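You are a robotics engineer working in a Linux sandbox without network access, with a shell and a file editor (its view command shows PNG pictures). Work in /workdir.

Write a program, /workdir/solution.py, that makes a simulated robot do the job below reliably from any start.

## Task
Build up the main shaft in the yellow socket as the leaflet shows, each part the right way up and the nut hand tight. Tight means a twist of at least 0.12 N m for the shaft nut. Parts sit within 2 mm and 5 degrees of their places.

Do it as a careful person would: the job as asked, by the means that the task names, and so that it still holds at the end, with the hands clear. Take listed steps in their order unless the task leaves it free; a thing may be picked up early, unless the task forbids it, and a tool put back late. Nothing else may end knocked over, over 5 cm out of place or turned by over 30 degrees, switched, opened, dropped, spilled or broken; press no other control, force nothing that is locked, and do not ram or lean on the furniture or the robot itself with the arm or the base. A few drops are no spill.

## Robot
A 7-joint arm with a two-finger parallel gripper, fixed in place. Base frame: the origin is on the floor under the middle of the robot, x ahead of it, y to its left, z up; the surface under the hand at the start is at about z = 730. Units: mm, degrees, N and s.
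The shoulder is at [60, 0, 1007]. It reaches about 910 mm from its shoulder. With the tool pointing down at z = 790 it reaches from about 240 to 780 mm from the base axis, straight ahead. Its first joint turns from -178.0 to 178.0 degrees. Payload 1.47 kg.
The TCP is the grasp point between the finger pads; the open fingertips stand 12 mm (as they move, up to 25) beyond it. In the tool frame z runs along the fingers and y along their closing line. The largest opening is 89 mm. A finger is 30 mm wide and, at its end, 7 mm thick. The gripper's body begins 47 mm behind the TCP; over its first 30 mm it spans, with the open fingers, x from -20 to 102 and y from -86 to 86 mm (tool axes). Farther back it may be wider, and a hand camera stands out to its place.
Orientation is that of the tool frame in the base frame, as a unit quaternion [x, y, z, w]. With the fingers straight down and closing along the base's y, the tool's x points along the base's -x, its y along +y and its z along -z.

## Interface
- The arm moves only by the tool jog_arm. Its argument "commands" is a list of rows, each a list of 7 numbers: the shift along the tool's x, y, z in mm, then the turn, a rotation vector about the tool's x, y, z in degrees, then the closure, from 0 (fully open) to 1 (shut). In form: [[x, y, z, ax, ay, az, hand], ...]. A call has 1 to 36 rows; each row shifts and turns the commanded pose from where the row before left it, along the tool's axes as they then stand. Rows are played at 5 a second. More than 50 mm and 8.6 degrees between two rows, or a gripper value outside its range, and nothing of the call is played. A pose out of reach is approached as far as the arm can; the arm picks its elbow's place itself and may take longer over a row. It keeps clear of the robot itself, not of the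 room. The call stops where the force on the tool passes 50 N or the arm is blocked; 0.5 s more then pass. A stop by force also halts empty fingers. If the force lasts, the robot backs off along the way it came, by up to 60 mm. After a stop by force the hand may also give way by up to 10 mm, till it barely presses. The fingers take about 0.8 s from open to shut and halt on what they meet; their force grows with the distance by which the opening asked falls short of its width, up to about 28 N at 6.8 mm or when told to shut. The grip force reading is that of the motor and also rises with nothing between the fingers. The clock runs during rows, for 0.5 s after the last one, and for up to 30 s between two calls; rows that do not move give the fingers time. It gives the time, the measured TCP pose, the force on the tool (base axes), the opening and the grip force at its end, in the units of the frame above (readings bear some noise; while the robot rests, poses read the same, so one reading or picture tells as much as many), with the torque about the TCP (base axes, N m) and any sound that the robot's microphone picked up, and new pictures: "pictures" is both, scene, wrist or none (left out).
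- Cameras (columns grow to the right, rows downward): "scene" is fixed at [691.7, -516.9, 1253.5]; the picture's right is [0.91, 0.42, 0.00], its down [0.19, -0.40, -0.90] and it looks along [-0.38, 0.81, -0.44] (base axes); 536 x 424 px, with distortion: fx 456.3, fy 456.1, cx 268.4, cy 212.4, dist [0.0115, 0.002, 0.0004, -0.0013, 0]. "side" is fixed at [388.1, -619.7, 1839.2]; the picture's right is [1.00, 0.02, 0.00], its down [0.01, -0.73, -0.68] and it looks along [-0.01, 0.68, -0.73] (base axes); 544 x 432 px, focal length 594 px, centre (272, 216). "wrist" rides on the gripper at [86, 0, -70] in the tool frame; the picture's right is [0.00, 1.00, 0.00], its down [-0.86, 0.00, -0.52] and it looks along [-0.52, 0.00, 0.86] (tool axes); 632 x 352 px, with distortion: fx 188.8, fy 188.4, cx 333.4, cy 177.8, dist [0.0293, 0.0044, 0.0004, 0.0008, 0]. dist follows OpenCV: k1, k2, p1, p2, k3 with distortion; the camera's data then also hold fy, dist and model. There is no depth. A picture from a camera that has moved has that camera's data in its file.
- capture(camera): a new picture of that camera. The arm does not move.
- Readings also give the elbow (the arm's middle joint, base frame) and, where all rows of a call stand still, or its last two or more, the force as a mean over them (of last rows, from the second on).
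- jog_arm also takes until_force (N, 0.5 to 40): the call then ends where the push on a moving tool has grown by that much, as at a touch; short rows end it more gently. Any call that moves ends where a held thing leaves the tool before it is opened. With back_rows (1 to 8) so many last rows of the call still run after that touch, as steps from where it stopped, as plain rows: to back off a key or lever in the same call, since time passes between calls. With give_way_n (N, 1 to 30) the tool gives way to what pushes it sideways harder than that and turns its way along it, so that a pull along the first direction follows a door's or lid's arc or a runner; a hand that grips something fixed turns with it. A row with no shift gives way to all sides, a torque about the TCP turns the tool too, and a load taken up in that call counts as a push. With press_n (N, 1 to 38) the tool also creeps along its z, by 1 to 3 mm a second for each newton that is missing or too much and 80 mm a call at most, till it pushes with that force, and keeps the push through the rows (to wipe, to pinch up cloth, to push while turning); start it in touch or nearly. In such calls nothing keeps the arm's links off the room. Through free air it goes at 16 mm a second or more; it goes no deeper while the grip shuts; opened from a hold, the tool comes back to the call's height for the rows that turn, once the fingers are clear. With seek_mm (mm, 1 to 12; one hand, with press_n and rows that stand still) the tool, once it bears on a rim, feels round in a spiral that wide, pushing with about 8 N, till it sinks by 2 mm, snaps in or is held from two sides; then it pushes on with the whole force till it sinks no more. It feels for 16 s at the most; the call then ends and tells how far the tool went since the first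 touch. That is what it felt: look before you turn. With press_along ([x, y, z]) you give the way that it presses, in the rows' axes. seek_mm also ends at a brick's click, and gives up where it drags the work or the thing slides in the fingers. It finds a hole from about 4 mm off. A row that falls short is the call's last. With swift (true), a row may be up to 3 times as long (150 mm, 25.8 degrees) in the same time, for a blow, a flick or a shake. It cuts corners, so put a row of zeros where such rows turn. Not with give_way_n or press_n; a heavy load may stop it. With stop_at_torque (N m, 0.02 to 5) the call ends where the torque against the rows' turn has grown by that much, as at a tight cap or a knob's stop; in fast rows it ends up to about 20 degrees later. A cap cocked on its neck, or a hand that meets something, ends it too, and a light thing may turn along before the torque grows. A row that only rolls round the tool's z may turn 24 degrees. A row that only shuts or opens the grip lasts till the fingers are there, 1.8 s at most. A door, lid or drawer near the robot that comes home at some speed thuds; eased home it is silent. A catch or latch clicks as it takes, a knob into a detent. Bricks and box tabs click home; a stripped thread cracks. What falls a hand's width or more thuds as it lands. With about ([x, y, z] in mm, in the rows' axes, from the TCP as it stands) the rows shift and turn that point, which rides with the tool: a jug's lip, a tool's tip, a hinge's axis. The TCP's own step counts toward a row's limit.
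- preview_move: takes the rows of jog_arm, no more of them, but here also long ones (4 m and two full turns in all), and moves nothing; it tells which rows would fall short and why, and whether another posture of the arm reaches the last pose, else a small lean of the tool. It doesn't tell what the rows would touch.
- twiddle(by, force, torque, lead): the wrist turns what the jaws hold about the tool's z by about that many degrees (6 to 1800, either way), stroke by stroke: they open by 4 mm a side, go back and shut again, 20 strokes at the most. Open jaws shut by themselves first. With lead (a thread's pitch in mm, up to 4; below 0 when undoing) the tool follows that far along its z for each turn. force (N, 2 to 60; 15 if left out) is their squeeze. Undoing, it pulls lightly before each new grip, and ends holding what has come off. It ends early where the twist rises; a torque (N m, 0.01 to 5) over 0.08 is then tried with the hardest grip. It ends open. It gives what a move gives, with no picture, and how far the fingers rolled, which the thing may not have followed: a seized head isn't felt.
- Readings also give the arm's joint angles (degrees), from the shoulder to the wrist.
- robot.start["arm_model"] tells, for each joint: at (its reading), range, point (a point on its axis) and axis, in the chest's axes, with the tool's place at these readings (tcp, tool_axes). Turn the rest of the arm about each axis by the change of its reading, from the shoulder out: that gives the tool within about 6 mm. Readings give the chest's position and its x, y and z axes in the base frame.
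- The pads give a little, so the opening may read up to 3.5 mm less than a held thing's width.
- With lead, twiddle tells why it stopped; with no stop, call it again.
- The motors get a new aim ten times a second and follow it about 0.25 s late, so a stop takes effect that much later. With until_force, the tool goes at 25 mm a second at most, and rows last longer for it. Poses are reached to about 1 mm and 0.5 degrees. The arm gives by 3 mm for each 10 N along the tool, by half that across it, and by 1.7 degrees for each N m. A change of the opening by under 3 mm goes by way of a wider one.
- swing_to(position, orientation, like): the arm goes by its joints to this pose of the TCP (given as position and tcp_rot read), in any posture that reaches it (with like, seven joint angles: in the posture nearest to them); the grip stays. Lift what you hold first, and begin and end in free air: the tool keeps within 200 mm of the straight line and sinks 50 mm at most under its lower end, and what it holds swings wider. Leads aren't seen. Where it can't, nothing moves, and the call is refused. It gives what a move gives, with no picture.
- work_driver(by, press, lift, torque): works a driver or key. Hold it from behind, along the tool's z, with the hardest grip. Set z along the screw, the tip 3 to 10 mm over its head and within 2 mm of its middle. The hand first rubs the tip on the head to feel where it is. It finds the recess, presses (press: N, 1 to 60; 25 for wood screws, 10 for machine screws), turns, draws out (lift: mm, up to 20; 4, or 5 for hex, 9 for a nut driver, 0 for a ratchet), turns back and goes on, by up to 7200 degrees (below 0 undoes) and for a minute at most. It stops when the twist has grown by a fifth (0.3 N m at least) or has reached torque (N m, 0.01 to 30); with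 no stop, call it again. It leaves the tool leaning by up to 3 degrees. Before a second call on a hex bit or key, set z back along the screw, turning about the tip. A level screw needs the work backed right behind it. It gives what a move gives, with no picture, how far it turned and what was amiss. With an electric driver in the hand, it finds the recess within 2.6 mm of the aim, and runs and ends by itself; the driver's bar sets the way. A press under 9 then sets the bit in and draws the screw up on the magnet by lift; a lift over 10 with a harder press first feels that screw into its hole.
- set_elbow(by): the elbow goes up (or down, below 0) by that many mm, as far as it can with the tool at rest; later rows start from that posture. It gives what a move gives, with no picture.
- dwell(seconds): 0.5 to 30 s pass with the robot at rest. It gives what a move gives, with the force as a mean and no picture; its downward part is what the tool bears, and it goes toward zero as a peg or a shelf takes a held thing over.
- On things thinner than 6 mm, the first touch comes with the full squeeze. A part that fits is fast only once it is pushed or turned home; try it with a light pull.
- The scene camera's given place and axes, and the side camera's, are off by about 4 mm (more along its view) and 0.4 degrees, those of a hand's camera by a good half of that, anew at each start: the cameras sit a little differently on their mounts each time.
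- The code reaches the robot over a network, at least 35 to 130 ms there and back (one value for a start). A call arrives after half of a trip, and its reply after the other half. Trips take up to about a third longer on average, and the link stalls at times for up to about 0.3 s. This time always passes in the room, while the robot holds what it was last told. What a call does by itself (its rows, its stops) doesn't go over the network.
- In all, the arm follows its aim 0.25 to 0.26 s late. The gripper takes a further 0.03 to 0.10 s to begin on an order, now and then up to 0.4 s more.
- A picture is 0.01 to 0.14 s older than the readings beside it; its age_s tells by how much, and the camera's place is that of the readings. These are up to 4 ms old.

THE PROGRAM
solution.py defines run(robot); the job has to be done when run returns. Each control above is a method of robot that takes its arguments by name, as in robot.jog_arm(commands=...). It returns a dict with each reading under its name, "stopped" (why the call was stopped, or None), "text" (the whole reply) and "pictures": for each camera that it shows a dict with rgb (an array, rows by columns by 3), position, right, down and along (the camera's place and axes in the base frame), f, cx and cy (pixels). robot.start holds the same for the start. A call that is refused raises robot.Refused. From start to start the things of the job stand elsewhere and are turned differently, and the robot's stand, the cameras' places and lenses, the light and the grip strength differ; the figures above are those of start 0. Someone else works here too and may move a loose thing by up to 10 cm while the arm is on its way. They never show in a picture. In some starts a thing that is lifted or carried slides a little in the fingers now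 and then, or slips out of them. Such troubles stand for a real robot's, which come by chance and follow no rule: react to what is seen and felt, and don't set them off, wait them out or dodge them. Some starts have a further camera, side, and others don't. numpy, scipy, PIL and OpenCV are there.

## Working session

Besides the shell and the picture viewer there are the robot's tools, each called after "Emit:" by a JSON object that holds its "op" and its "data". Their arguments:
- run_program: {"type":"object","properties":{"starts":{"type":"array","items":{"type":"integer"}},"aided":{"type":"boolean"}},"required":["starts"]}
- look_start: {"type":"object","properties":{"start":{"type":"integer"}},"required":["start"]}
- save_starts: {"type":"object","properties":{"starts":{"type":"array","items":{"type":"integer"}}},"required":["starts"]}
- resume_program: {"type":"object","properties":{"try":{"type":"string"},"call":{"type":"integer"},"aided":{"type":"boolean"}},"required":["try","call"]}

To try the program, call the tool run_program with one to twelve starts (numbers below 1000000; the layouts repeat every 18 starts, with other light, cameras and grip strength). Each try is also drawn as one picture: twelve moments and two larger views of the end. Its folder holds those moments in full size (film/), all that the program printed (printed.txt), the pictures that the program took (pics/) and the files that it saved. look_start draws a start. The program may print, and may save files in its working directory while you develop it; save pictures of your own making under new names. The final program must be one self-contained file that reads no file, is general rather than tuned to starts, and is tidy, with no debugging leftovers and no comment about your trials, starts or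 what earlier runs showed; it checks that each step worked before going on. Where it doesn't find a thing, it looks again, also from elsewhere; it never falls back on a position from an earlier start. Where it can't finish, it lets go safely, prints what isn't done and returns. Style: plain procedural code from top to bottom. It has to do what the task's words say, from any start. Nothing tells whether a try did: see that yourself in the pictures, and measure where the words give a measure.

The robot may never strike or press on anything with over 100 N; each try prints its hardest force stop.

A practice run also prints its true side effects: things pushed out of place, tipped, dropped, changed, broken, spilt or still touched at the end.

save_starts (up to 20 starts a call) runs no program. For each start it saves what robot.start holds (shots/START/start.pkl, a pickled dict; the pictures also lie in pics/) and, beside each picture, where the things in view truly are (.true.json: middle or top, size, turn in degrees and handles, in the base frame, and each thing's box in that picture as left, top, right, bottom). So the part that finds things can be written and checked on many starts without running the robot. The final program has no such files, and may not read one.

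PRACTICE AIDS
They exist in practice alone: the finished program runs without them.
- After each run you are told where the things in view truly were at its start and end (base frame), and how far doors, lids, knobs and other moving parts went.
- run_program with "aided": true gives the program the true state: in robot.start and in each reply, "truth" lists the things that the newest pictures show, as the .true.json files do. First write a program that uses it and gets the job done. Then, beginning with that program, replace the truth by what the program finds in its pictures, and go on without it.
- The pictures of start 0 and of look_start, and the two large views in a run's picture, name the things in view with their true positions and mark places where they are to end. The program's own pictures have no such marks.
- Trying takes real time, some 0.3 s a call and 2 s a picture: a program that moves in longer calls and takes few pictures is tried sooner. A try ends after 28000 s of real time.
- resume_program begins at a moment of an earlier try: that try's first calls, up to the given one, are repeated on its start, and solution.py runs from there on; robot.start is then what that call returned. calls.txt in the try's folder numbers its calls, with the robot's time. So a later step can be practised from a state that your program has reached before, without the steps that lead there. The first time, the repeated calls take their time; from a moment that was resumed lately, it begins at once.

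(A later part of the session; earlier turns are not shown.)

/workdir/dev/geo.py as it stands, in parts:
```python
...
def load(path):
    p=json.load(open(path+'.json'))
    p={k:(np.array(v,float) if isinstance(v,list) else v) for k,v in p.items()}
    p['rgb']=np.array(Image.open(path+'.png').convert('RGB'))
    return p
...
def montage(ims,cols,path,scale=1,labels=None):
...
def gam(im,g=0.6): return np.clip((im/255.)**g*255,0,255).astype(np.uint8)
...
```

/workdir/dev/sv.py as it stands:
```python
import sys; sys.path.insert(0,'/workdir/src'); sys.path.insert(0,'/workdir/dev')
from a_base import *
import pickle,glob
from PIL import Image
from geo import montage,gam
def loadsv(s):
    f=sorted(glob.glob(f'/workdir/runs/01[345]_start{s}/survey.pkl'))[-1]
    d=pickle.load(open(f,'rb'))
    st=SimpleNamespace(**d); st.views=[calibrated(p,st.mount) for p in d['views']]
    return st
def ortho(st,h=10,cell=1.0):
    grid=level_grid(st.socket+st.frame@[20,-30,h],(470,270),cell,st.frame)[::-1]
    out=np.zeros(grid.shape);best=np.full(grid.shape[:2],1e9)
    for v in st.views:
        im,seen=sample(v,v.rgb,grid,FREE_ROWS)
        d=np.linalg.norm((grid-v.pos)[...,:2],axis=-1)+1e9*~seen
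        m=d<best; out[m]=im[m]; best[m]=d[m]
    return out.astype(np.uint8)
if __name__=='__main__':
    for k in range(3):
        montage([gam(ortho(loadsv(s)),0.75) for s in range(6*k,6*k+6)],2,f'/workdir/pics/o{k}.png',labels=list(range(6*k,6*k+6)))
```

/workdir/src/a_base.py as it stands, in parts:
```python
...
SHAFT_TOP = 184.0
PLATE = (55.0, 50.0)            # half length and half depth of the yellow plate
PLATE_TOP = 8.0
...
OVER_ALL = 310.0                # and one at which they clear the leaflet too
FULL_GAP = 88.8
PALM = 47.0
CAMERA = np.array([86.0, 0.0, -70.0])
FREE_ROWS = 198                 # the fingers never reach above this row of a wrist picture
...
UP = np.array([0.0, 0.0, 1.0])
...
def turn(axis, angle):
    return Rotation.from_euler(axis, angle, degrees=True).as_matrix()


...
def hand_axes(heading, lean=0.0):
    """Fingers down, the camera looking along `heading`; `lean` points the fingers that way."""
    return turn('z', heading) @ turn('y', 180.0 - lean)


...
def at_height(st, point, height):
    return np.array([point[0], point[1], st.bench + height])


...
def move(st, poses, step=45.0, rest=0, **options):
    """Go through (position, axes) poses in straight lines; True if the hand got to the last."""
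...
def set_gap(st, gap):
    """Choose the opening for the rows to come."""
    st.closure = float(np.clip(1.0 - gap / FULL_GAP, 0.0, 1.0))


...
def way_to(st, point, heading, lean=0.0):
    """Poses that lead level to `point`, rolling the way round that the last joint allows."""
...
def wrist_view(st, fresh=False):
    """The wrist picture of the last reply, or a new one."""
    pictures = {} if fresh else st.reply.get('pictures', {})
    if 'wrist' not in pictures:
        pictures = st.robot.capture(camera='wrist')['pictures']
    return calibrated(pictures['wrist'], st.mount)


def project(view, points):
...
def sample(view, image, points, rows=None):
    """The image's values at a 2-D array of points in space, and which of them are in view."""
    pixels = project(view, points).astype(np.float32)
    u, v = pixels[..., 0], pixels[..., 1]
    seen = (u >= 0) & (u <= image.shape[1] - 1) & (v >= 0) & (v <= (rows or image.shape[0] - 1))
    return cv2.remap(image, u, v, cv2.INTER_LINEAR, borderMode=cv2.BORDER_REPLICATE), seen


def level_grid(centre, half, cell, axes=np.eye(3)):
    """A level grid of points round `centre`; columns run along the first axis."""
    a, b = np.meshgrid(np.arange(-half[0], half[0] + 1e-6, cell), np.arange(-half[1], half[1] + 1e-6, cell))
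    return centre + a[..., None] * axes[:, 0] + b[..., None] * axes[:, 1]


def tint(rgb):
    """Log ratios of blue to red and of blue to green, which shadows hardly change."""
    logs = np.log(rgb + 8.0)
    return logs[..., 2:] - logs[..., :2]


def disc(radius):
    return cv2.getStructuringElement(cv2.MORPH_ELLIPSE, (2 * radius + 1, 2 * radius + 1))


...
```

View /workdir/pics/a.png

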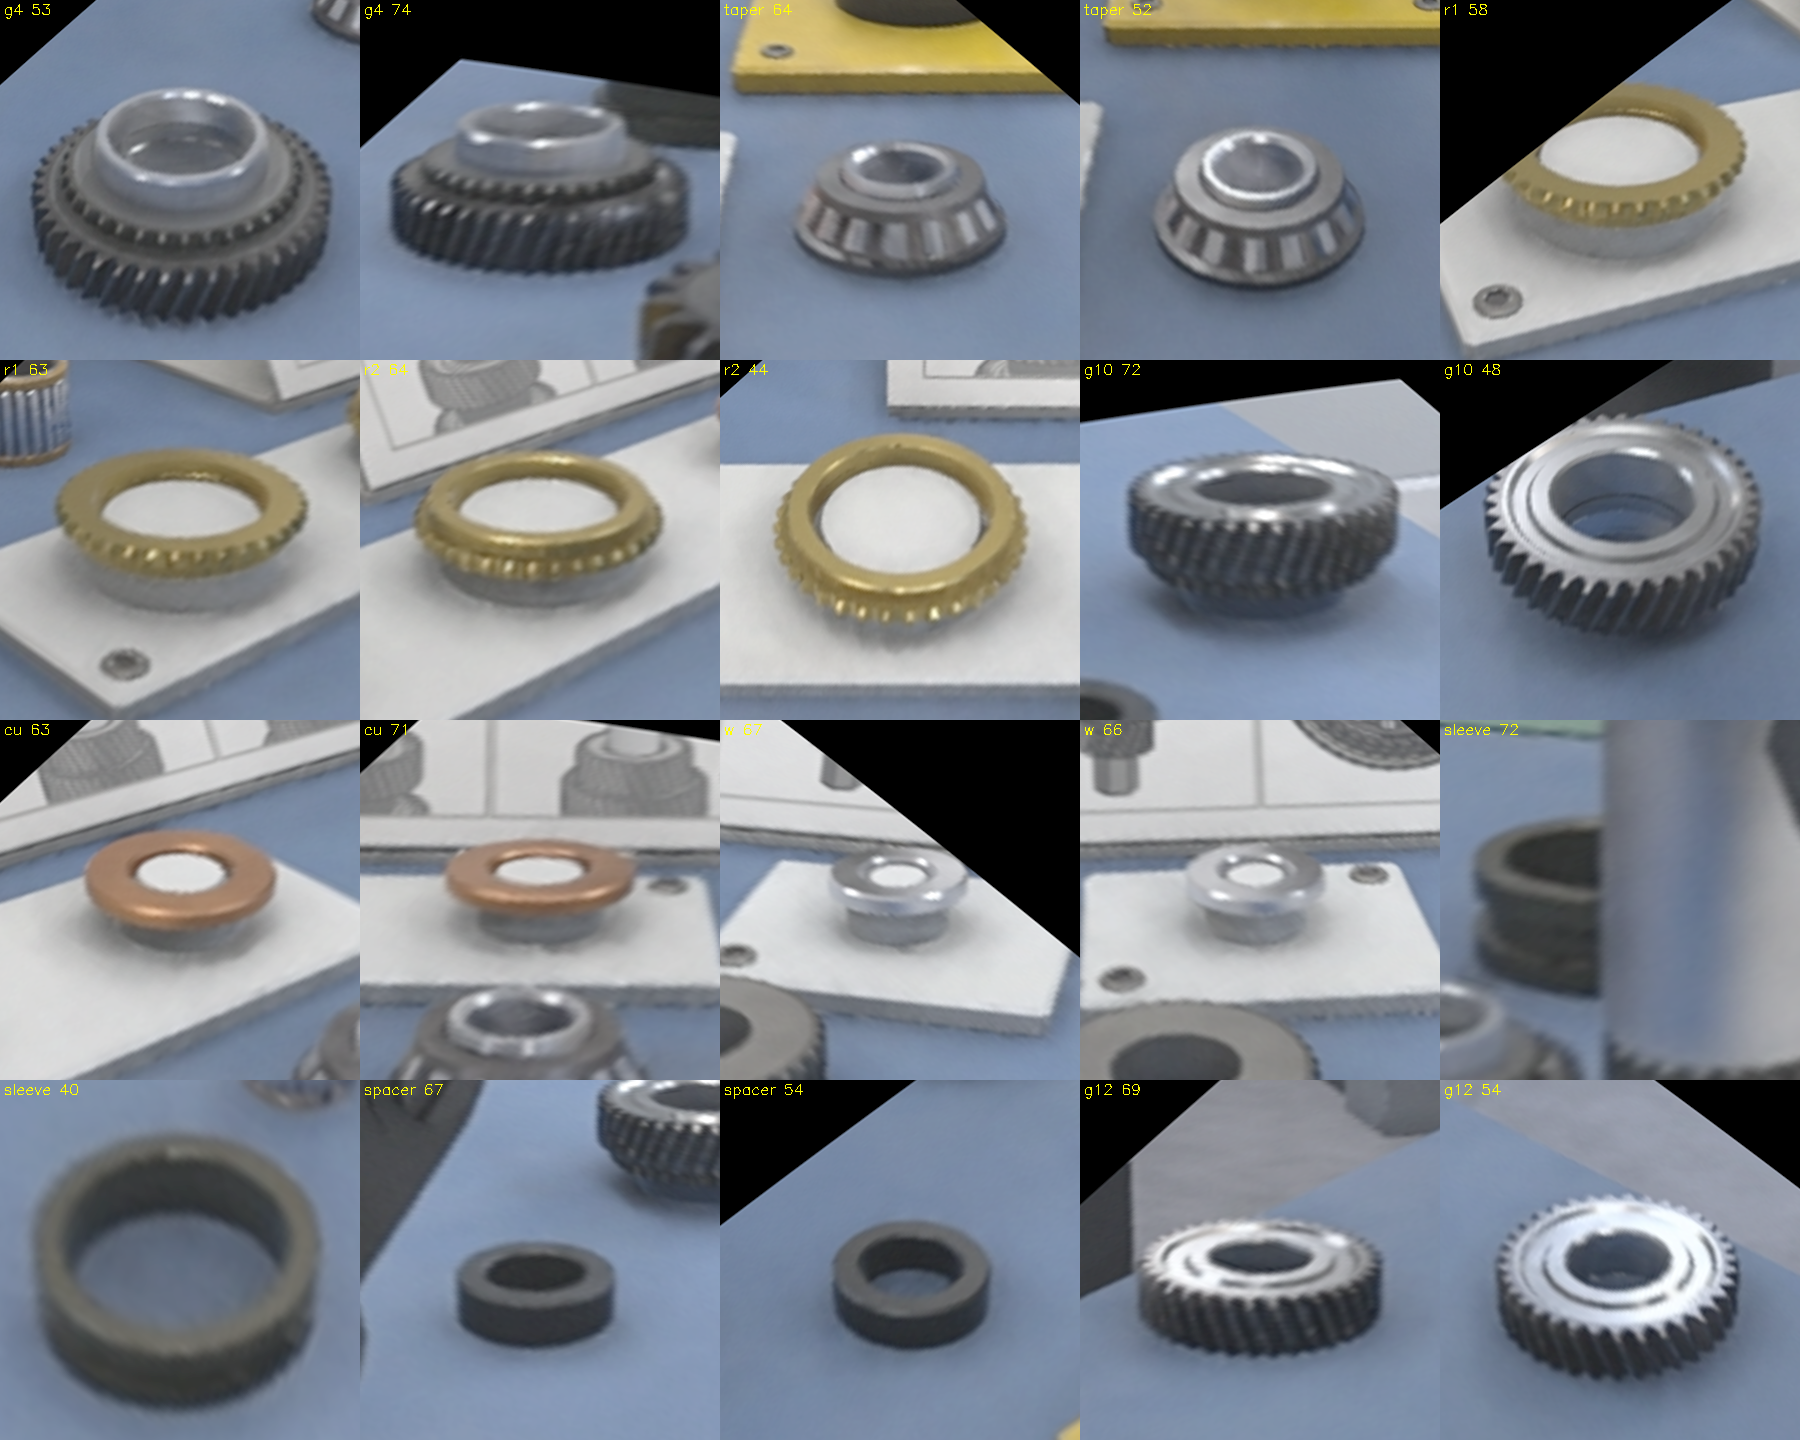

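```bash
cd /workdir && cat > src/b_see.py <<'EOF'
from a_base import *
# ---------------------------------------------------------------- the parts

def make_part(name, bore, profile, grip, brass=False, post=0.0):
    """`profile` lists (radius, height) up the outside, the right way up; `grip` is the width
    between the pads; `post` is how high the part stands on its rack, if it has one."""
    radii, heights = np.array(profile, float).T
    return SimpleNamespace(name=name, bore=bore, radii=radii, heights=heights, grip=grip, brass=brass,
                           post=post, radius=radii.max(), height=heights[-1], sided=radii[0] != radii[-1])


BRONZE = make_part('bronze washer', 10.4, [(19, 0), (19, 3)], 38.0, brass=True, post=15.0)
NEEDLES = make_part('needle bearing', 10.2, [(13.3, 0), (13.3, 24)], 26.7)
LARGE_DOG = make_part('large dog gear', 13.7, [(28.5, 0), (28.5, 13), (24, 13.1), (24, 17.5), (17, 17.6), (16.7, 24)], 56.6)
RING_DOWN = make_part('ring, teeth down', 17.0, [(24.5, 0), (24.5, 3), (21, 3.1), (21, 7)], 48.5, brass=True, post=12.0)
HUB = make_part('hub', 10.0, [(21.3, 0), (21.3, 14.5)], 43.7)
SLEEVE = make_part('sleeve', 22.3, [(28.5, 0), (28.5, 20)], 56.9)
RING_UP = make_part('ring, teeth up', 17.0, [(21, 0), (21, 3.9), (24.5, 4), (24.5, 7)], 48.5, brass=True, post=12.0)
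SMALL_DOG = make_part('small dog gear', 13.7, [(16.7, 0), (17, 6.4), (24, 6.5), (24, 11), (25.5, 11.1), (25.5, 24)], 50.3)
COLLAR = make_part('collar', 10.2, [(15.5, 0), (15.5, 10)], 31.0)
LARGE_GEAR = make_part('large gear', 10.2, [(23.2, 0), (23.2, 12.5)], 45.5)
SMALL_GEAR = make_part('small gear', 10.2, [(18.3, 0), (18.3, 12.5)], 35.6)
TAPER = make_part('taper bearing', 8.7, [(21, 0), (21, 2), (16.9, 12), (12.3, 12.1), (12.3, 15)], 41.5)
WASHER = make_part('steel washer', 7.4, [(14, 0), (14, 3)], 27.9, post=16.0)
NUT = make_part('nut', 7.1, [(12.6, 0), (12.6, 12.5)], 24.2, brass=True)
ORDER = [BRONZE, NEEDLES, LARGE_DOG, RING_DOWN, HUB, SLEEVE, RING_UP, NEEDLES, SMALL_DOG,
         COLLAR, LARGE_GEAR, SMALL_GEAR, TAPER, WASHER, NUT]


# ---------------------------------------------------------------- matching a part to pictures

def add_cues(st, view):
    """Give a view its maps of edge direction, of what is not mat and of what is brass."""
    smooth = cv2.GaussianBlur(view.rgb, (0, 0), 0.6)
    logs = np.log(smooth + 15.0)
    gx, gy = cv2.Sobel(logs, -1, 1, 0, scale=0.125), cv2.Sobel(logs, -1, 0, 1, scale=0.125)
    xx, xy, yy = (gx * gx).mean(-1), (gx * gy).mean(-1), (gy * gy).mean(-1)
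    strength = np.sqrt(xx + yy) + 1e-6
    scale = 1.0 / (strength * (strength + 0.06))
    colour = np.dstack([tint(smooth) @ np.float32([0.6, 0.8]), logs.mean(-1)])
    values, seen = sample(view, colour, level_grid(st.socket - 40.0 * st.frame[:, 1], (400, 150), 4.0, st.frame))
    values = values[seen]
    bluest = values[values[:, 0] > np.percentile(values[:, 0], 40)]
    mat = np.median(bluest, axis=0)
    warmth = mat[0] - colour[..., 0]
    darkness = np.clip(mat[1] - colour[..., 1] - 0.3, 0.0, 0.5)
    view.cues = np.dstack([(xx - yy) * scale, 2 * xy * scale,
                           np.clip((warmth + 0.3 * darkness - 0.15) / 0.17, 0, 1),
                           np.clip((warmth - 0.55) / 0.2, 0, 1)]).astype(np.float32)
    return view


def behind_part(part, points, eye, grow, along):
    """Which points' lines of sight pass through the part; all in the part's own axes."""
    rays = (eye - points) / np.linalg.norm(eye - points, axis=-1, keepdims=True)
    probes = points[:, None] + rays[:, None] * along[:, None]
    radius, height = np.hypot(probes[..., 0], probes[..., 1]), probes[..., 2] + part.height / 2
    return ((abs(probes[..., 2]) < part.height / 2 + grow) & (radius > part.bore - grow)
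            & (radius < np.interp(height, part.heights, part.radii) + grow)).any(1)


def outline(part, eye):
    """What a camera at `eye` sees of a part round its own middle: points on its edges, the
    pieces of edge that they stand for, points within it and points just beside it."""
    angles = np.arange(32) * np.pi / 16
    radial = np.c_[np.cos(angles), np.sin(angles), np.zeros(32)]
    levels = part.heights - part.height / 2
    corners = list(zip(part.radii, levels))
    rims = corners + [(part.bore, levels[0]), (part.bore, levels[-1])]
    edges = [r * radial + z * UP for r, z in rims]
    pieces = [r * np.pi / 16 * np.cross(UP, radial) for r, _ in rims]
    aside = np.cross(UP, eye) / max(np.hypot(eye[0], eye[1]), 1e-6)
    steps = np.arange(1.0, part.height, 2.0)
    for side in (aside, -aside):
        edges.append(np.outer(np.interp(steps, part.heights, part.radii), side) + np.outer(steps + levels[0], UP))
        pieces.append(np.tile(2.0 * UP, (len(steps), 1)))
    edges, pieces = np.concatenate(edges), np.concatenate(pieces)
    shown = ~behind_part(part, edges, eye, -0.3, np.arange(1.0, 50.0, 1.5))
    r, z = corners[-1 if eye[2] > 0 else 0]
    within = np.concatenate([(r - 1.5) * radial[::2] + z * UP, (part.bore + 1.5) * radial[::2] + z * UP,
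                             (part.radius - 1.5) * radial[::2] + levels[part.radii.argmax()] * UP])
    beside = np.concatenate([(r + 4.0) * radial[::2] + z * UP for r, z in corners])
    beside = beside[~behind_part(part, beside, eye, 1.5, np.arange(-45.0, 45.0, 3.0))]
    return edges[shown], pieces[shown], within, beside


def matcher(part, middle, axes, views):
    """A function that rates, from 0 to about 1, how well the part matches the views at given places."""
    models = []
    for view in views:
        edges, pieces, within, beside = (p @ axes.T for p in outline(part, (view.pos - middle) @ axes))
        dx, dy = (project(view, middle + edges + pieces / 2) - project(view, middle + edges - pieces / 2)).T
        length = np.hypot(dx, dy) + 1e-9
        across = np.c_[dy * dy - dx * dx, -2 * dx * dy] / (length * length.sum())[:, None]
        models.append((view, np.concatenate([edges, within, beside]), across, len(edges), len(within)))

    def rate(places):
        total = 0.0
        for view, points, across, edge_count, within_count in models:
            cues, _ = sample(view, view.cues, np.atleast_2d(places)[:, None] + points)
            stuff = cues[:, edge_count:, 3 if part.brass else 2]
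            total += 1.4 * (cues[:, :edge_count, :2] * across).sum((1, 2))
            total += 0.3 * (stuff[:, :within_count].mean(1) - stuff[:, within_count:].mean(1))
        return total / len(models)
    return rate


def best_views(st, views, point, count=3):
    """The steepest views that show a point clear of the fingers and of the shaft."""
    rated = []
    for view in views:
        u, v = project(view, point + 26.0 * np.r_[np.eye(3)[:2], -np.eye(3)[:2]]).T
        line = np.linspace(point, view.pos, 40) - st.socket
        blocked = ((np.hypot(line[:, 0], line[:, 1]) < 26.0) & (line[:, 2] < SHAFT_TOP)).any()
        if u.min() > 0 and u.max() < view.rgb.shape[1] and v.min() > 0 and v.max() < FREE_ROWS + 8:
            rated.append((np.hypot(*(view.pos - point)[:2]) / (view.pos - point)[2] + blocked, view))
    rated.sort(key=lambda entry: entry[0])
    return [view for slant, view in rated[:count] if slant < max(0.9, rated[0][0] + 0.01)]


def fit_part(part, middle, axes, views, reach):
    """The best place for the part, level with `middle` and within `reach` of it."""
    rate = matcher(part, middle, axes, views)
    for half, cell in ((reach, 1.5), (1.0, 0.5), (0.3, 0.15)):
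        places = level_grid(middle, (half, half), cell).reshape(-1, 3)
        scores = rate(places)
        middle = places[scores.argmax()]
    return SimpleNamespace(part=part, middle=middle, axes=axes, score=scores.max())


def map_bench(st, views, height):
    """A map in 2 mm cells of what is not mat, each cell from the view most nearly above it."""
    grid = level_grid(st.socket + st.frame @ [20.0, 60.0, height], (480, 320), 2.0, st.frame)
    stuff, nearest = np.ones(grid.shape[:2], np.float32), np.full(grid.shape[:2], np.inf)
    for view in views:
        cues, seen = sample(view, view.cues, grid, FREE_ROWS)
        away = np.linalg.norm((grid - view.pos)[..., :2], axis=-1)
        better = seen & (away < nearest)
        stuff[better], nearest[better] = cues[better][:, 2], away[better]
    return grid, (stuff > 0.5).astype(np.uint8)
EOF
cat > dev/t9.py <<'EOF'
from sv import *
from b_see import *
from scipy.optimize import linear_sum_assignment
import time
LOOSE=[p for p in ORDER if not p.post]
res={}
for s in range(18):
    t=time.time()
    st=loadsv(s); views=[add_cues(st,v) for v in st.views]
    grid,stuff=map_bench(st,views,12.0)
    fixed=cv2.morphologyEx(stuff,cv2.MORPH_OPEN,np.ones((25,25),np.uint8))
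    rest=(stuff&(1-cv2.dilate(fixed,disc(2)))).astype(np.float32)
    things=[]
    while True:
        heap=cv2.GaussianBlur(ndimage.binary_fill_holes(rest).astype(np.float32),(0,0),6)
        k=np.unravel_index(heap.argmax(),heap.shape)
        if heap[k]<0.15: break
        vs=best_views(st,views,grid[k])
        if not vs:
            rest[np.linalg.norm((grid-grid[k])[...,:2],axis=-1)<25]=0; print('noview',((grid[k]-st.socket)@st.frame).round());continue
        fits=[fit_part(p,at_height(st,grid[k],p.height/2),np.eye(3),vs,12) for p in LOOSE]
        b=max(fits,key=lambda f:f.score)
        rest[np.linalg.norm((grid-b.middle)[...,:2],axis=-1)<b.part.radius+7]=0
        rest[np.linalg.norm((grid-grid[k])[...,:2],axis=-1)<12]=0
        things.append((fits,vs))
    M=np.array([[f.score for f in fits] for fits,_ in things])
    r,c=linear_sum_assignment(-M)
    out={}
    for i,j in zip(r,c):
        o=[M[i,k] for k in range(11) if LOOSE[k] is not LOOSE[j]]
        out[j]=(things[i][0][j],things[i][1][0],M[i,j]-max(o))
    print(s,len(things),' '.join(f'{out[j][0].score:.2f}/{out[j][2]:+.2f}' if j in out else '----' for j in range(11)),'extra',[M[i].max().round(2) for i in range(len(M)) if i not in r],f'{time.time()-t:.0f}s')
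    res[s]=out
ims=[]
for j in range(11):
    for s in range(18):
        if j not in res[s]: ims.append(np.zeros((101,101,3),np.uint8));continue
        f,v,_=res[s][j]
        ims.append(gam(sample(v,v.rgb,level_grid(f.middle+UP*f.part.height/2,(35,35),0.7))[0].clip(0,255),0.7))
montage(ims,18,'../pics/a.png')
pickle.dump({s:{j:(o[0].middle) for j,o in out.items()} for s,out in res.items()},open('loose.pkl','wb'))
EOF
cd dev && python3 t9.py
```

```text
0 13 1.22/+0.41 0.91/+0.06 1.21/+0.24 1.14/+0.45 1.02/+0.30 1.03/+0.29 1.12/+0.33 1.02/-0.01 1.08/+0.05 0.93/+0.11 1.04/+0.16 extra [np.float64(0.2), np.float64(0.19)] 6s
noview [294. 218.  12.]
1 10 0.90/+0.31 0.81/+0.01 1.14/+0.17 1.07/+0.36 0.78/+0.25 1.08/+0.21 0.99/+0.24 1.04/-0.01 0.99/-0.05 ---- 1.14/+0.20 extra [] 5s
2 11 0.96/+0.38 0.91/+0.08 1.16/+0.21 1.12/+0.36 1.22/+0.35 1.08/+0.21 1.04/+0.21 1.11/-0.05 1.07/+0.03 0.85/+0.10 1.13/+0.25 extra [] 6s
3 11 0.90/+0.25 0.88/-0.01 1.15/+0.17 1.10/+0.34 0.91/+0.27 1.01/+0.24 1.04/+0.25 1.03/-0.02 1.02/+0.04 0.82/+0.13 0.96/+0.09 extra [] 7s
4 11 1.18/+0.10 0.95/+0.06 1.13/+0.15 1.16/+0.40 0.97/+0.26 1.07/+0.27 1.10/+0.25 1.10/-0.03 1.10/+0.00 0.79/+0.12 1.09/+0.26 extra [] 5s
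5 10 1.10/+0.43 0.93/+0.09 1.11/+0.11 1.15/+0.44 ---- 1.04/+0.28 1.05/+0.29 1.12/-0.02 1.10/+0.05 0.85/+0.12 1.04/+0.16 extra [] 4s
6 11 0.99/+0.36 0.92/+0.07 1.11/+0.12 1.14/+0.43 1.12/+0.38 1.03/+0.22 1.03/+0.22 1.08/-0.01 1.01/-0.01 0.84/+0.05 1.14/+0.26 extra [] 5s
7 11 1.13/+0.44 0.89/+0.01 1.17/+0.18 1.16/+0.38 0.93/+0.26 1.09/+0.18 1.15/+0.38 1.06/-0.01 1.05/+0.04 0.86/+0.16 1.10/+0.23 extra [] 5s
8 11 0.91/+0.27 0.79/+0.09 1.15/+0.15 1.08/+0.41 0.97/+0.35 1.02/+0.26 0.84/+0.20 1.11/-0.02 0.98/-0.05 0.75/+0.10 1.14/+0.24 extra [] 5s
9 11 1.12/+0.07 0.86/-0.10 1.23/+0.20 1.13/+0.40 1.04/+0.41 1.04/+0.23 1.06/+0.27 1.08/+0.01 1.12/+0.10 0.83/+0.04 1.07/+0.15 extra [] 5s
10 11 0.99/+0.27 0.86/-0.00 1.22/+0.22 1.15/+0.51 0.93/+0.38 1.05/+0.16 1.11/+0.31 1.06/-0.02 1.04/-0.13 0.85/+0.21 1.15/+0.22 extra [] 4s
11 11 1.09/+0.42 0.79/+0.06 1.15/+0.22 1.16/+0.43 1.25/+0.44 1.07/+0.20 1.12/+0.33 1.10/-0.01 1.10/+0.08 0.89/+0.15 1.08/+0.20 extra [] 5s
12 11 1.01/+0.36 0.93/+0.08 1.21/+0.19 1.13/+0.40 0.92/-0.09 1.06/+0.24 1.02/+0.20 1.04/-0.05 1.00/+0.01 0.88/+0.12 1.10/+0.17 extra [] 4s
13 11 1.13/+0.50 0.95/+0.11 1.22/+0.22 1.16/+0.46 1.06/+0.43 1.13/+0.23 1.11/+0.24 1.09/-0.03 1.12/+0.15 0.95/+0.15 1.12/+0.17 extra [] 5s
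14 11 1.11/+0.43 0.88/+0.02 1.17/+0.18 1.16/+0.41 0.88/+0.34 1.08/+0.22 1.12/+0.32 1.04/-0.05 1.06/+0.01 1.02/+0.09 1.03/+0.14 extra [] 4s
15 12 1.12/+0.41 0.91/+0.01 1.17/+0.20 1.13/+0.45 1.03/+0.29 1.03/+0.21 1.03/+0.24 1.04/-0.03 1.04/+0.01 0.92/+0.06 1.07/+0.18 extra [np.float64(0.13)] 6s
16 11 1.03/+0.35 0.88/+0.04 1.09/+0.11 1.14/+0.47 1.11/+0.31 1.06/+0.26 1.11/+0.32 1.09/+0.00 1.09/+0.10 0.90/+0.06 1.03/+0.15 extra [] 5s
17 11 0.97/+0.25 0.89/+0.06 0.97/+0.11 1.04/+0.40 1.05/+0.36 1.11/+0.25 1.06/+0.20 0.97/+0.03 1.26/+0.24 0.82/+0.11 1.12/+0.20 extra [] 6s
```

View /workdir/pics/a.png

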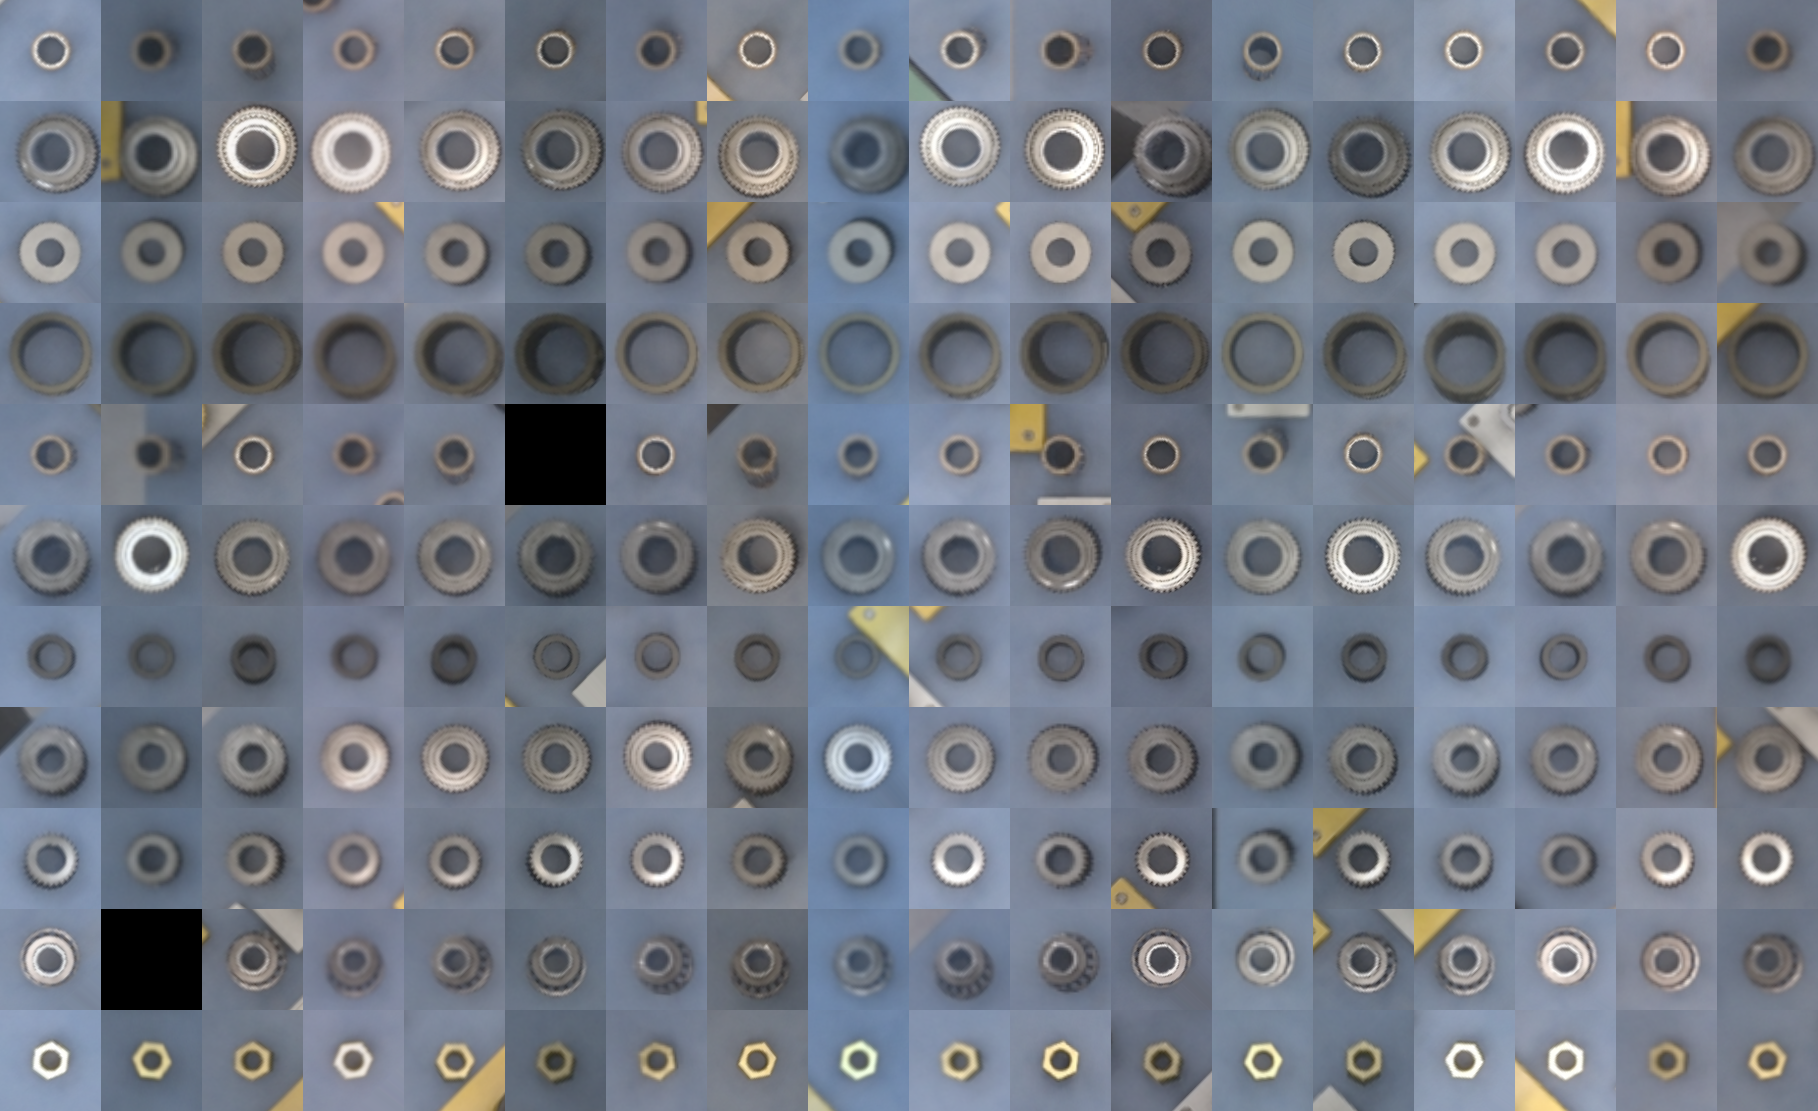

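```bash
cd /workdir/dev && cat > t10.py <<'EOF'
from sv import *
st=loadsv(5)
S=pickle.load(open('/workdir/shots/5/start.pkl','rb'))
ims=[cv2.resize(p['rgb'],None,fx=1.6,fy=1.6,interpolation=cv2.INTER_CUBIC) for k,p in S['pictures'].items() if k!='wrist']
print(list(S['pictures']), st.socket, st.frame)
ims+= [cv2.resize(st.views[k].raw['rgb'],None,fx=1.35,fy=1.35) for k in (1,6)]
montage(ims,2,'../pics/a.png')
EOF
python3 t10.py
```

```text
['scene', 'wrist', 'side'] [465.28522295 253.32695646 730.14136013] [[ 0.70879328  0.70541625  0.        ]
 [-0.70541625  0.70879328  0.        ]
 [ 0.          0.          1.        ]]
```

View /workdir/pics/a.png

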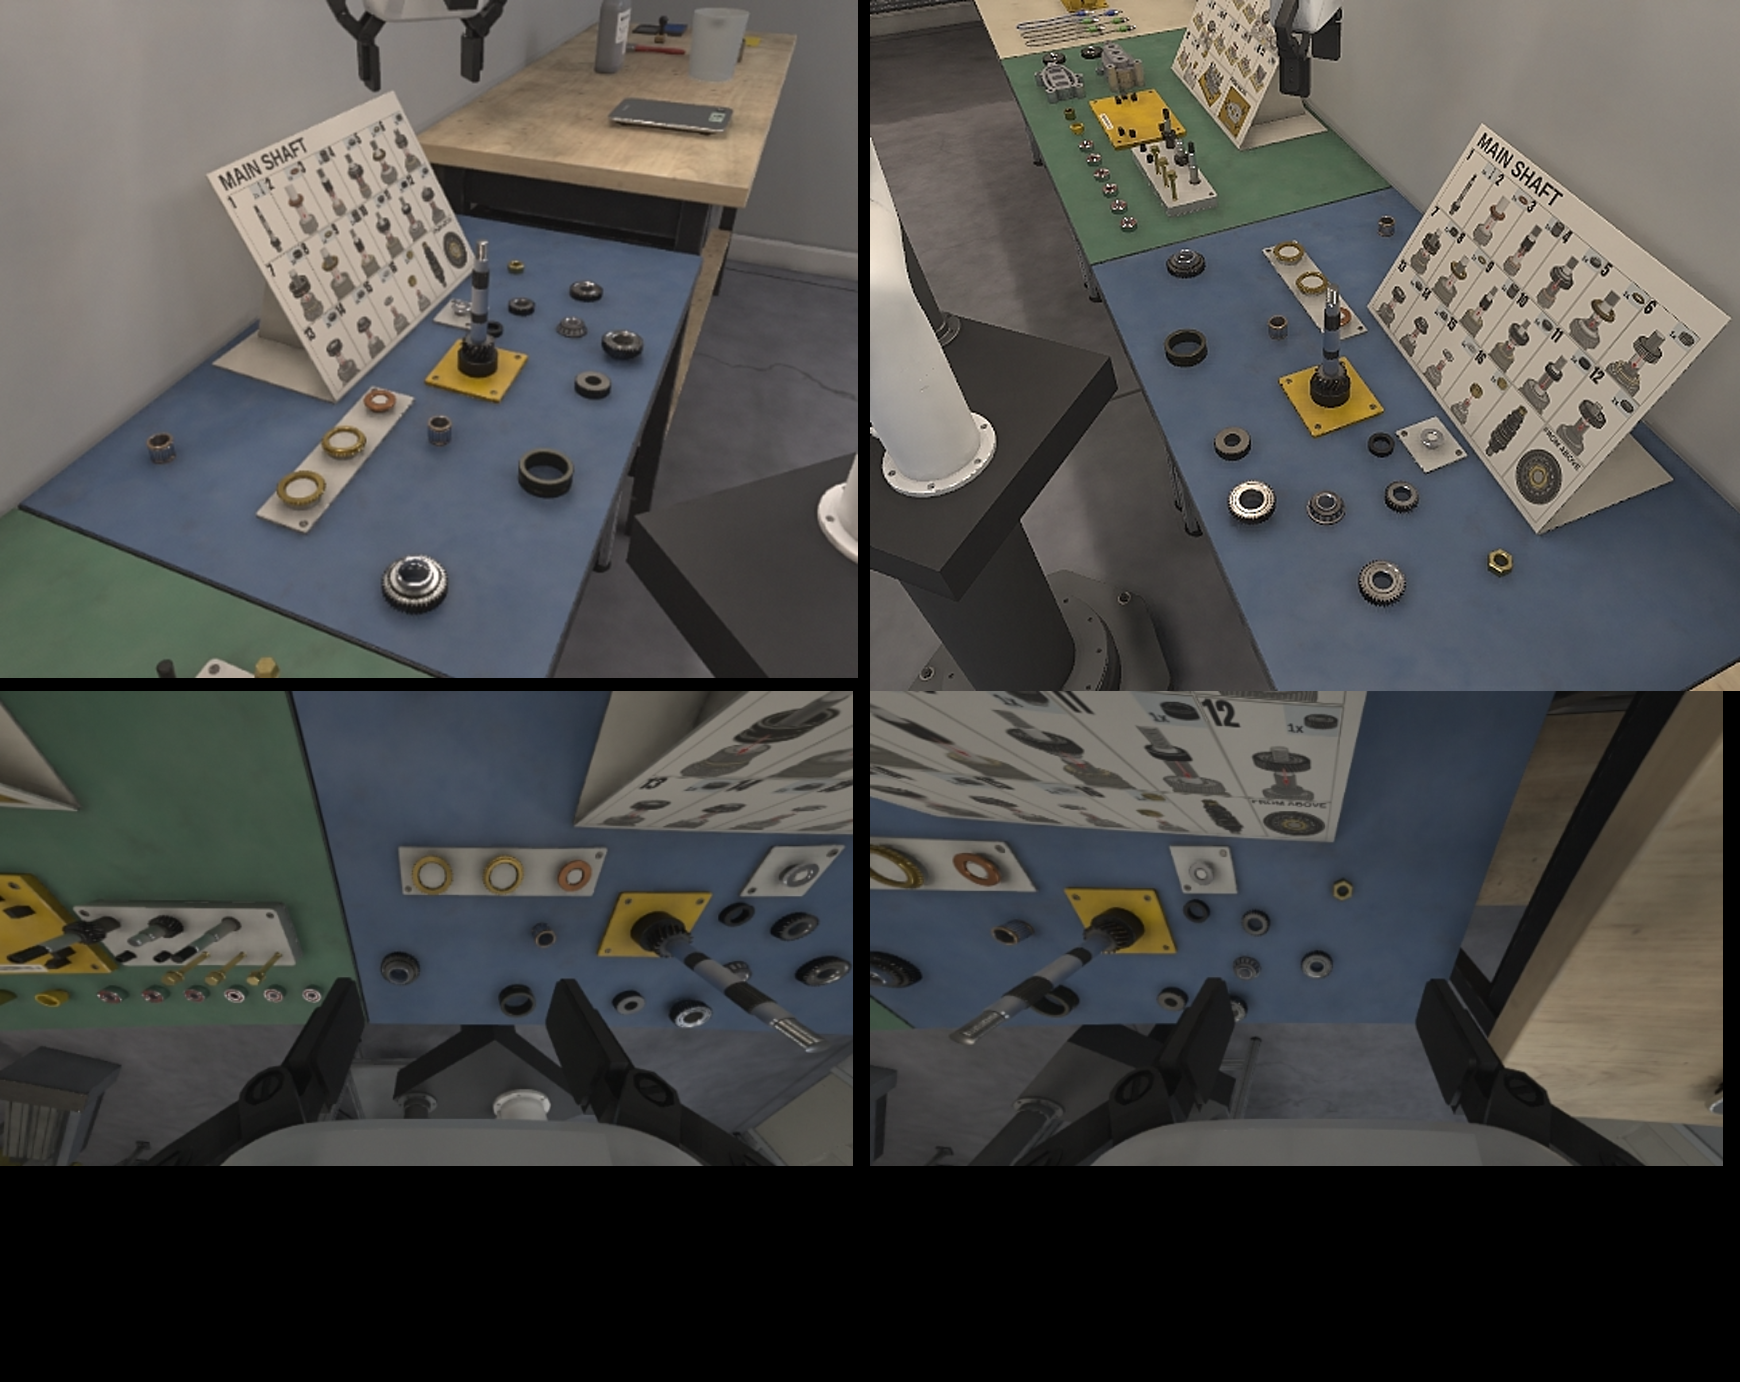

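```bash
cd /workdir && cat > src/c_survey.py <<'EOF'
from b_see import *
# ---------------------------------------------------------------- surveying the bench

def look_over_bench(st, height):
    """Wrist pictures of the whole mat."""
    set_gap(st, FULL_GAP)
    right = np.degrees(np.arctan2(st.frame[1, 0], st.frame[0, 0]))
    views = []
    for x, y, turned in ((-50, 90, 180), (-230, 140, 180), (-270, -20, -90), (-90, -20, -90),
                         (90, -20, -90), (270, -20, -90), (230, 140, 0), (50, 90, 0)):
        point = st.socket + st.frame @ [x, y, height] - CAMERA[0] * hand_axes(right + turned)[:, 0]
        out = (point - st.shoulder) * [1, 1, 0]
        point -= out * max(0.0, 1.0 - HIGH_REACH / np.linalg.norm(out))
        move(st, way_to(st, point, right + turned), rest=1, pictures='wrist')
        views.append(add_cues(st, wrist_view(st)))
    return views


def find_leaflet(st, grid, stuff):
    """Points on the leaflet's board, which leans back from the longest edge behind the socket."""
    best = (-1.0, None, None)
    for angle in range(-12, 13):
        axes = st.frame @ turn('z', angle)
        cells = level_grid(st.socket + 150.0 * st.frame[:, 1], (380, 110), 2.0, axes)
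        index = ((cells - grid[0, 0]) @ st.frame / 2.0).astype(np.float32)
        values = cv2.remap(stuff.astype(np.float32), index[..., 0], index[..., 1], cv2.INTER_LINEAR)
        pattern = np.full((24, int(LEAFLET[0] / 2) + 20), -1.0, np.float32)
        pattern[4:, 10:-10] = 0.4
        pattern[4:, 30:-30] = 0.3
        scores = cv2.matchTemplate(values, pattern, cv2.TM_CCORR)
        row, column = np.unravel_index(scores.argmax(), scores.shape)
        if scores.max() > best[0]:
            best = (scores.max(), cells[row + 4, column + pattern.shape[1] // 2], axes)
    _, foot, axes = best
    slope = axes @ turn('x', 90.0 - LEAFLET_LEAN)
    st.leaflet = SimpleNamespace(foot=foot, axes=axes, points=level_grid(
        foot + slope[:, 1] * LEAFLET[1] / 2, np.array(LEAFLET) / 2, 6.0, slope).reshape(-1, 3))


def map_fixtures(st, views):
    """Find the mat's extent, the leaflet and the plates that lie on the mat."""
    grid, stuff = map_bench(st, views, PLATE_TOP / 2)
    find_leaflet(st, grid, stuff)
    local = (grid - st.socket) @ st.frame
    mat = local[cv2.erode(1 - stuff, disc(3)) > 0]
    st.mat = np.percentile(mat[:, :2], (0.2, 99.8), axis=0) + [[-8.0], [8.0]]
    behind = (grid - st.leaflet.foot) @ st.leaflet.axes
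    leaflet = (abs(behind[..., 0]) < LEAFLET[0] / 2 + 6.0) & (behind[..., 1] > -6.0)
    within = ((local[..., :2] > st.mat[0] + 4.0) & (local[..., :2] < st.mat[1] - 4.0)).all(-1)
    labels, count = ndimage.label(cv2.morphologyEx(stuff, cv2.MORPH_OPEN, np.ones((25, 25), np.uint8)) * ~leaflet)
    st.plates = np.isin(labels, [k for k in range(1, count + 1)
                                 if within[labels == k].all() and behind[labels == k][:, 1].max() < 30.0])
    st.floor = within & ~leaflet
    st.grid = grid


def things_on_mat(st, views, parts):
    """For each thing on the mat, the best fit of each of these parts, standing upright."""
    grid, stuff = map_bench(st, views, 12.0)
    wide = cv2.morphologyEx(stuff, cv2.MORPH_OPEN, np.ones((25, 25), np.uint8))
    rest = (stuff > 0) & (cv2.dilate(wide, disc(2)) == 0) & st.floor
    things = []
    while len(things) < 25:
        heap = cv2.GaussianBlur(ndimage.binary_fill_holes(rest).astype(np.float32), (0, 0), 6.0)
        spot = grid[np.unravel_index(heap.argmax(), heap.shape)]
        if heap.max() < 0.15:
            break
        rest &= np.linalg.norm((grid - spot)[..., :2], axis=-1) > 14.0
        chosen = best_views(st, views, spot)
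        if chosen:
            fits = {p.name: fit_part(p, at_height(st, spot, p.height / 2), np.eye(3), chosen, 12.0) for p in parts}
            best = max(fits.values(), key=lambda fit: fit.score)
            rest &= np.linalg.norm((grid - best.middle)[..., :2], axis=-1) > best.part.radius + 7.0
            things.append(fits)
    return things


def things_on_racks(st, views, parts):
    """For each thing on a rack's post, the best fit of each of these parts."""
    away = abs((st.grid - st.socket) @ st.frame)[..., :2] - PLATE
    racks = (cv2.erode(st.plates.astype(np.uint8), disc(7)) > 0) & (away.max(-1) > 10.0)
    found = []
    while racks.any():
        spot = st.grid[racks][0] + st.frame @ [12.0, 15.0, 0.0]
        racks &= abs((st.grid - spot) @ st.frame)[..., :2].max(-1) > 17.0
        chosen = best_views(st, views, spot)
        if chosen:
            found += [fit_part(p, at_height(st, spot, p.post + p.height / 2), np.eye(3), chosen, 18.0) for p in parts]
    spots = []
    for fit in sorted(found, key=lambda fit: -fit.score):
        if all(np.linalg.norm((fit.middle - spot)[:2]) > 45.0 for spot in spots) and fit.score > 0.3:
            spots.append(fit.middle)
    return [{p.name: fit_part(p, at_height(st, spot, p.post + p.height / 2), np.eye(3), best_views(st, views, spot), 3.0)
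             for p in parts} for spot in spots]
EOF
python3 - <<'EOF'
import re
p='/workdir/src/a_base.py';s=open(p).read()
s=s.replace("FULL_GAP = 88.8\n","HIGH_REACH = 660.0              # from the shoulder, with the hand at those heights\nLEAFLET = (420.0, 300.0)\nLEAFLET_LEAN = 30.0\nFULL_GAP = 88.8\n")
open(p,'w').write(s)
EOF
cat > dev/t11.py <<'EOF'
from sv import *
from c_survey import *
import time
RACK=[p for p in ORDER if p.post]
ims=[]
for s in range(18):
    t=time.time()
    st=loadsv(s); views=[add_cues(st,v) for v in st.views]
    map_fixtures(st,views)
    L=lambda p:((p-st.socket)@st.frame).round(1)[:2]
    print(s,'leaflet',L(st.leaflet.foot),np.degrees(np.arcsin((st.frame.T@st.leaflet.axes)[1,0])).round(),'mat',st.mat.round().ravel(),'plates',st.plates.sum()*4)
    th=things_on_racks(st,views,RACK)
    for f in sorted(th,key=lambda f:L(f['steel washer'].middle)[0]):
        b=max(f.values(),key=lambda x:x.score)
        print('    ',L(b.middle),[round(float(x.score),2) for x in f.values()])
    grid,stuff=map_bench(st,views,4.)
    im=np.dstack([stuff*120,st.plates*200,st.floor*100]).astype(np.uint8)
    ims.append(im[::-1])
montage(ims,4,'../pics/a.png',scale=0.9)
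EOF
cd dev && python3 t11.py
```

```text
0 leaflet [ -2. 124.] -0.0 mat [-418. -216.  476.  230.] plates 31856
     [-296.3   75.6] [0.63, 0.96, 1.08, 0.64]
     [-209.8   75.6] [0.68, 1.08, 1.09, 0.63]
     [-124.8   75.8] [1.14, 0.72, 0.66, 0.58]
     [124.8  76.1] [0.39, 0.34, 0.36, 0.52]
1 leaflet [  0. 140.] -0.0 mat [-418. -214.  476.  232.] plates 32220
     [-296.7   74.3] [0.58, 0.96, 1.05, 0.61]
     [-210.2   75. ] [0.62, 1.02, 1.05, 0.59]
     [-125.5   75.2] [1.07, 0.73, 0.67, 0.61]
     [124.3  73.9] [0.37, 0.33, 0.35, 0.47]
2 leaflet [ 16. 128.] 0.0 mat [-418. -214.  476.  224.] plates 31744
     [-296.7   74.9] [0.63, 1.0, 1.12, 0.62]
     [-275.7  136.7] [0.51, 0.32, 0.33, 1.03]
     [-209.9   75.4] [0.69, 1.1, 1.1, 0.63]
     [-125.5   75.4] [1.13, 0.73, 0.67, 0.61]
     [124.3  73.7] [0.44, 0.35, 0.35, 0.61]
3 leaflet [-27.8 135.5] 1.0 mat [-418. -214.  476.  230.] plates 32312
     [-296.8   74.5] [0.61, 0.93, 1.04, 0.59]
     [-210.2   75.7] [0.63, 1.0, 1.01, 0.58]
     [-125.3   75.8] [1.1, 0.72, 0.66, 0.63]
     [123.2  75.1] [0.42, 0.37, 0.4, 0.5]
4 leaflet [-26.2 138.5] -1.0 mat [-418. -214.  476.  230.] plates 32252
     [-296.5   75. ] [0.64, 0.99, 1.09, 0.62]
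     [-209.8   75.8] [0.68, 1.06, 1.09, 0.63]
     [-125.7   75.6] [1.12, 0.74, 0.68, 0.6]
     [124.   73.9] [0.42, 0.35, 0.37, 0.55]
5 leaflet [ 72.4 118.2] -3.0 mat [-418. -216.  476.  238.] plates 31028
     [-296.    75.4] [0.64, 0.98, 1.1, 0.65]
     [-209.2   76.3] [0.67, 1.09, 1.1, 0.65]
     [-125.    75.6] [1.15, 0.74, 0.64, 0.59]
     [124.3  74. ] [0.42, 0.34, 0.36, 0.57]
6 leaflet [ 10.4 128.2] 1.0 mat [-418. -216.  476.  232.] plates 32036
     [-297.    74.5] [0.58, 0.97, 1.08, 0.61]
     [-210.5   74.9] [0.65, 1.07, 1.08, 0.61]
     [-125.9   74.9] [1.13, 0.73, 0.69, 0.61]
     [123.5  75. ] [0.43, 0.36, 0.38, 0.57]
7 leaflet [  0. 140.] 0.0 mat [-418. -214.  476.  234.] plates 31352
     [-297.2   74. ] [0.62, 0.97, 1.1, 0.6]
     [-210.8   75.1] [0.68, 1.08, 1.1, 0.62]
     [-126.4   75. ] [1.14, 0.77, 0.7, 0.61]
     [124.   74.3] [0.47, 0.39, 0.38, 0.59]
8 leaflet [-17.3 124.9] -3.0 mat [-418. -216.  476.  228.] plates 32388
     [-296.8   74.8] [0.61, 0.99, 1.09, 0.58]
     [-209.6   75.8] [0.64, 1.01, 1.05, 0.61]
     [-125.    75.6] [1.1, 0.71, 0.62, 0.63]
     [123.8  74.4] [0.39, 0.34, 0.36, 0.47]
9 leaflet [ -5.6 139.8] 2.0 mat [-418. -216.  476.  230.] plates 32216
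     [-296.5   74.4] [0.62, 0.94, 1.06, 0.59]
     [-208.7   74.4] [0.64, 1.03, 1.04, 0.59]
     [-125.7   75.6] [1.12, 0.75, 0.69, 0.62]
     [123.6  74.7] [0.45, 0.36, 0.38, 0.61]
10 leaflet [ -9.6 129.8] 1.0 mat [-418. -214.  476.  230.] plates 31500
     [-296.7   75. ] [0.61, 0.98, 1.12, 0.66]
     [-209.7   75.7] [0.67, 1.09, 1.11, 0.67]
     [-124.8   75.5] [1.16, 0.71, 0.65, 0.58]
     [126.3  75.3] [0.43, 0.36, 0.38, 0.54]
11 leaflet [  8. 140.] -0.0 mat [-418. -214.  476.  230.] plates 31564
     [-296.8   73.8] [0.65, 0.98, 1.09, 0.68]
     [-210.4   74.8] [0.7, 1.09, 1.09, 0.66]
     [-124.8   75.1] [1.14, 0.71, 0.65, 0.58]
     [124.8  74. ] [0.44, 0.34, 0.36, 0.58]
12 leaflet [  7.8 139.9] -1.0 mat [-418. -214.  476.  230.] plates 31924
     [-296.5   75. ] [0.59, 0.96, 1.08, 0.61]
     [-209.9   75.5] [0.65, 1.08, 1.08, 0.61]
     [-125.1   75.7] [1.11, 0.74, 0.68, 0.59]
     [124.4  74.8] [0.41, 0.34, 0.37, 0.53]
13 leaflet [  2. 140.] -0.0 mat [-418. -214.  476.  230.] plates 31836
     [-296.8   74.4] [0.62, 1.0, 1.12, 0.62]
     [-210.5   74.7] [0.69, 1.1, 1.11, 0.63]
     [-125.5   74.7] [1.14, 0.75, 0.69, 0.61]
     [125.4  73.7] [0.47, 0.37, 0.38, 0.64]
14 leaflet [  0. 140.] 0.0 mat [-418. -214.  476.  230.] plates 31720
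     [-296.3   74.8] [0.62, 0.98, 1.1, 0.63]
     [-209.3   74.8] [0.67, 1.08, 1.09, 0.64]
     [-124.7   75.4] [1.14, 0.73, 0.67, 0.6]
     [123.8  75.6] [0.4, 0.33, 0.35, 0.5]
15 leaflet [ 74. 114.] 0.0 mat [-418. -214.  476.  236.] plates 31316
     [-296.6   75.1] [0.63, 0.98, 1.08, 0.64]
     [-209.8   75.7] [0.67, 1.05, 1.07, 0.62]
     [-125.3   75.3] [1.12, 0.72, 0.65, 0.6]
     [125.3  74.2] [0.39, 0.34, 0.35, 0.5]
16 leaflet [ -0. 140.] -0.0 mat [-418. -214.  476.  234.] plates 32224
     [-296.1   74.9] [0.58, 0.96, 1.08, 0.6]
     [-209.6   75.5] [0.65, 1.05, 1.06, 0.61]
     [-124.6   75.8] [1.11, 0.72, 0.69, 0.6]
     [124.2  75.5] [0.44, 0.37, 0.4, 0.55]
17 leaflet [  2. 138.] 0.0 mat [-416. -214.  474.  228.] plates 31948
     [-296.    73.7] [0.61, 0.94, 1.04, 0.58]
     [-209.6   75.1] [0.64, 1.04, 1.06, 0.59]
     [-125.    75.3] [1.11, 0.72, 0.66, 0.61]
     [123.9  74.1] [0.39, 0.32, 0.36, 0.53]
```

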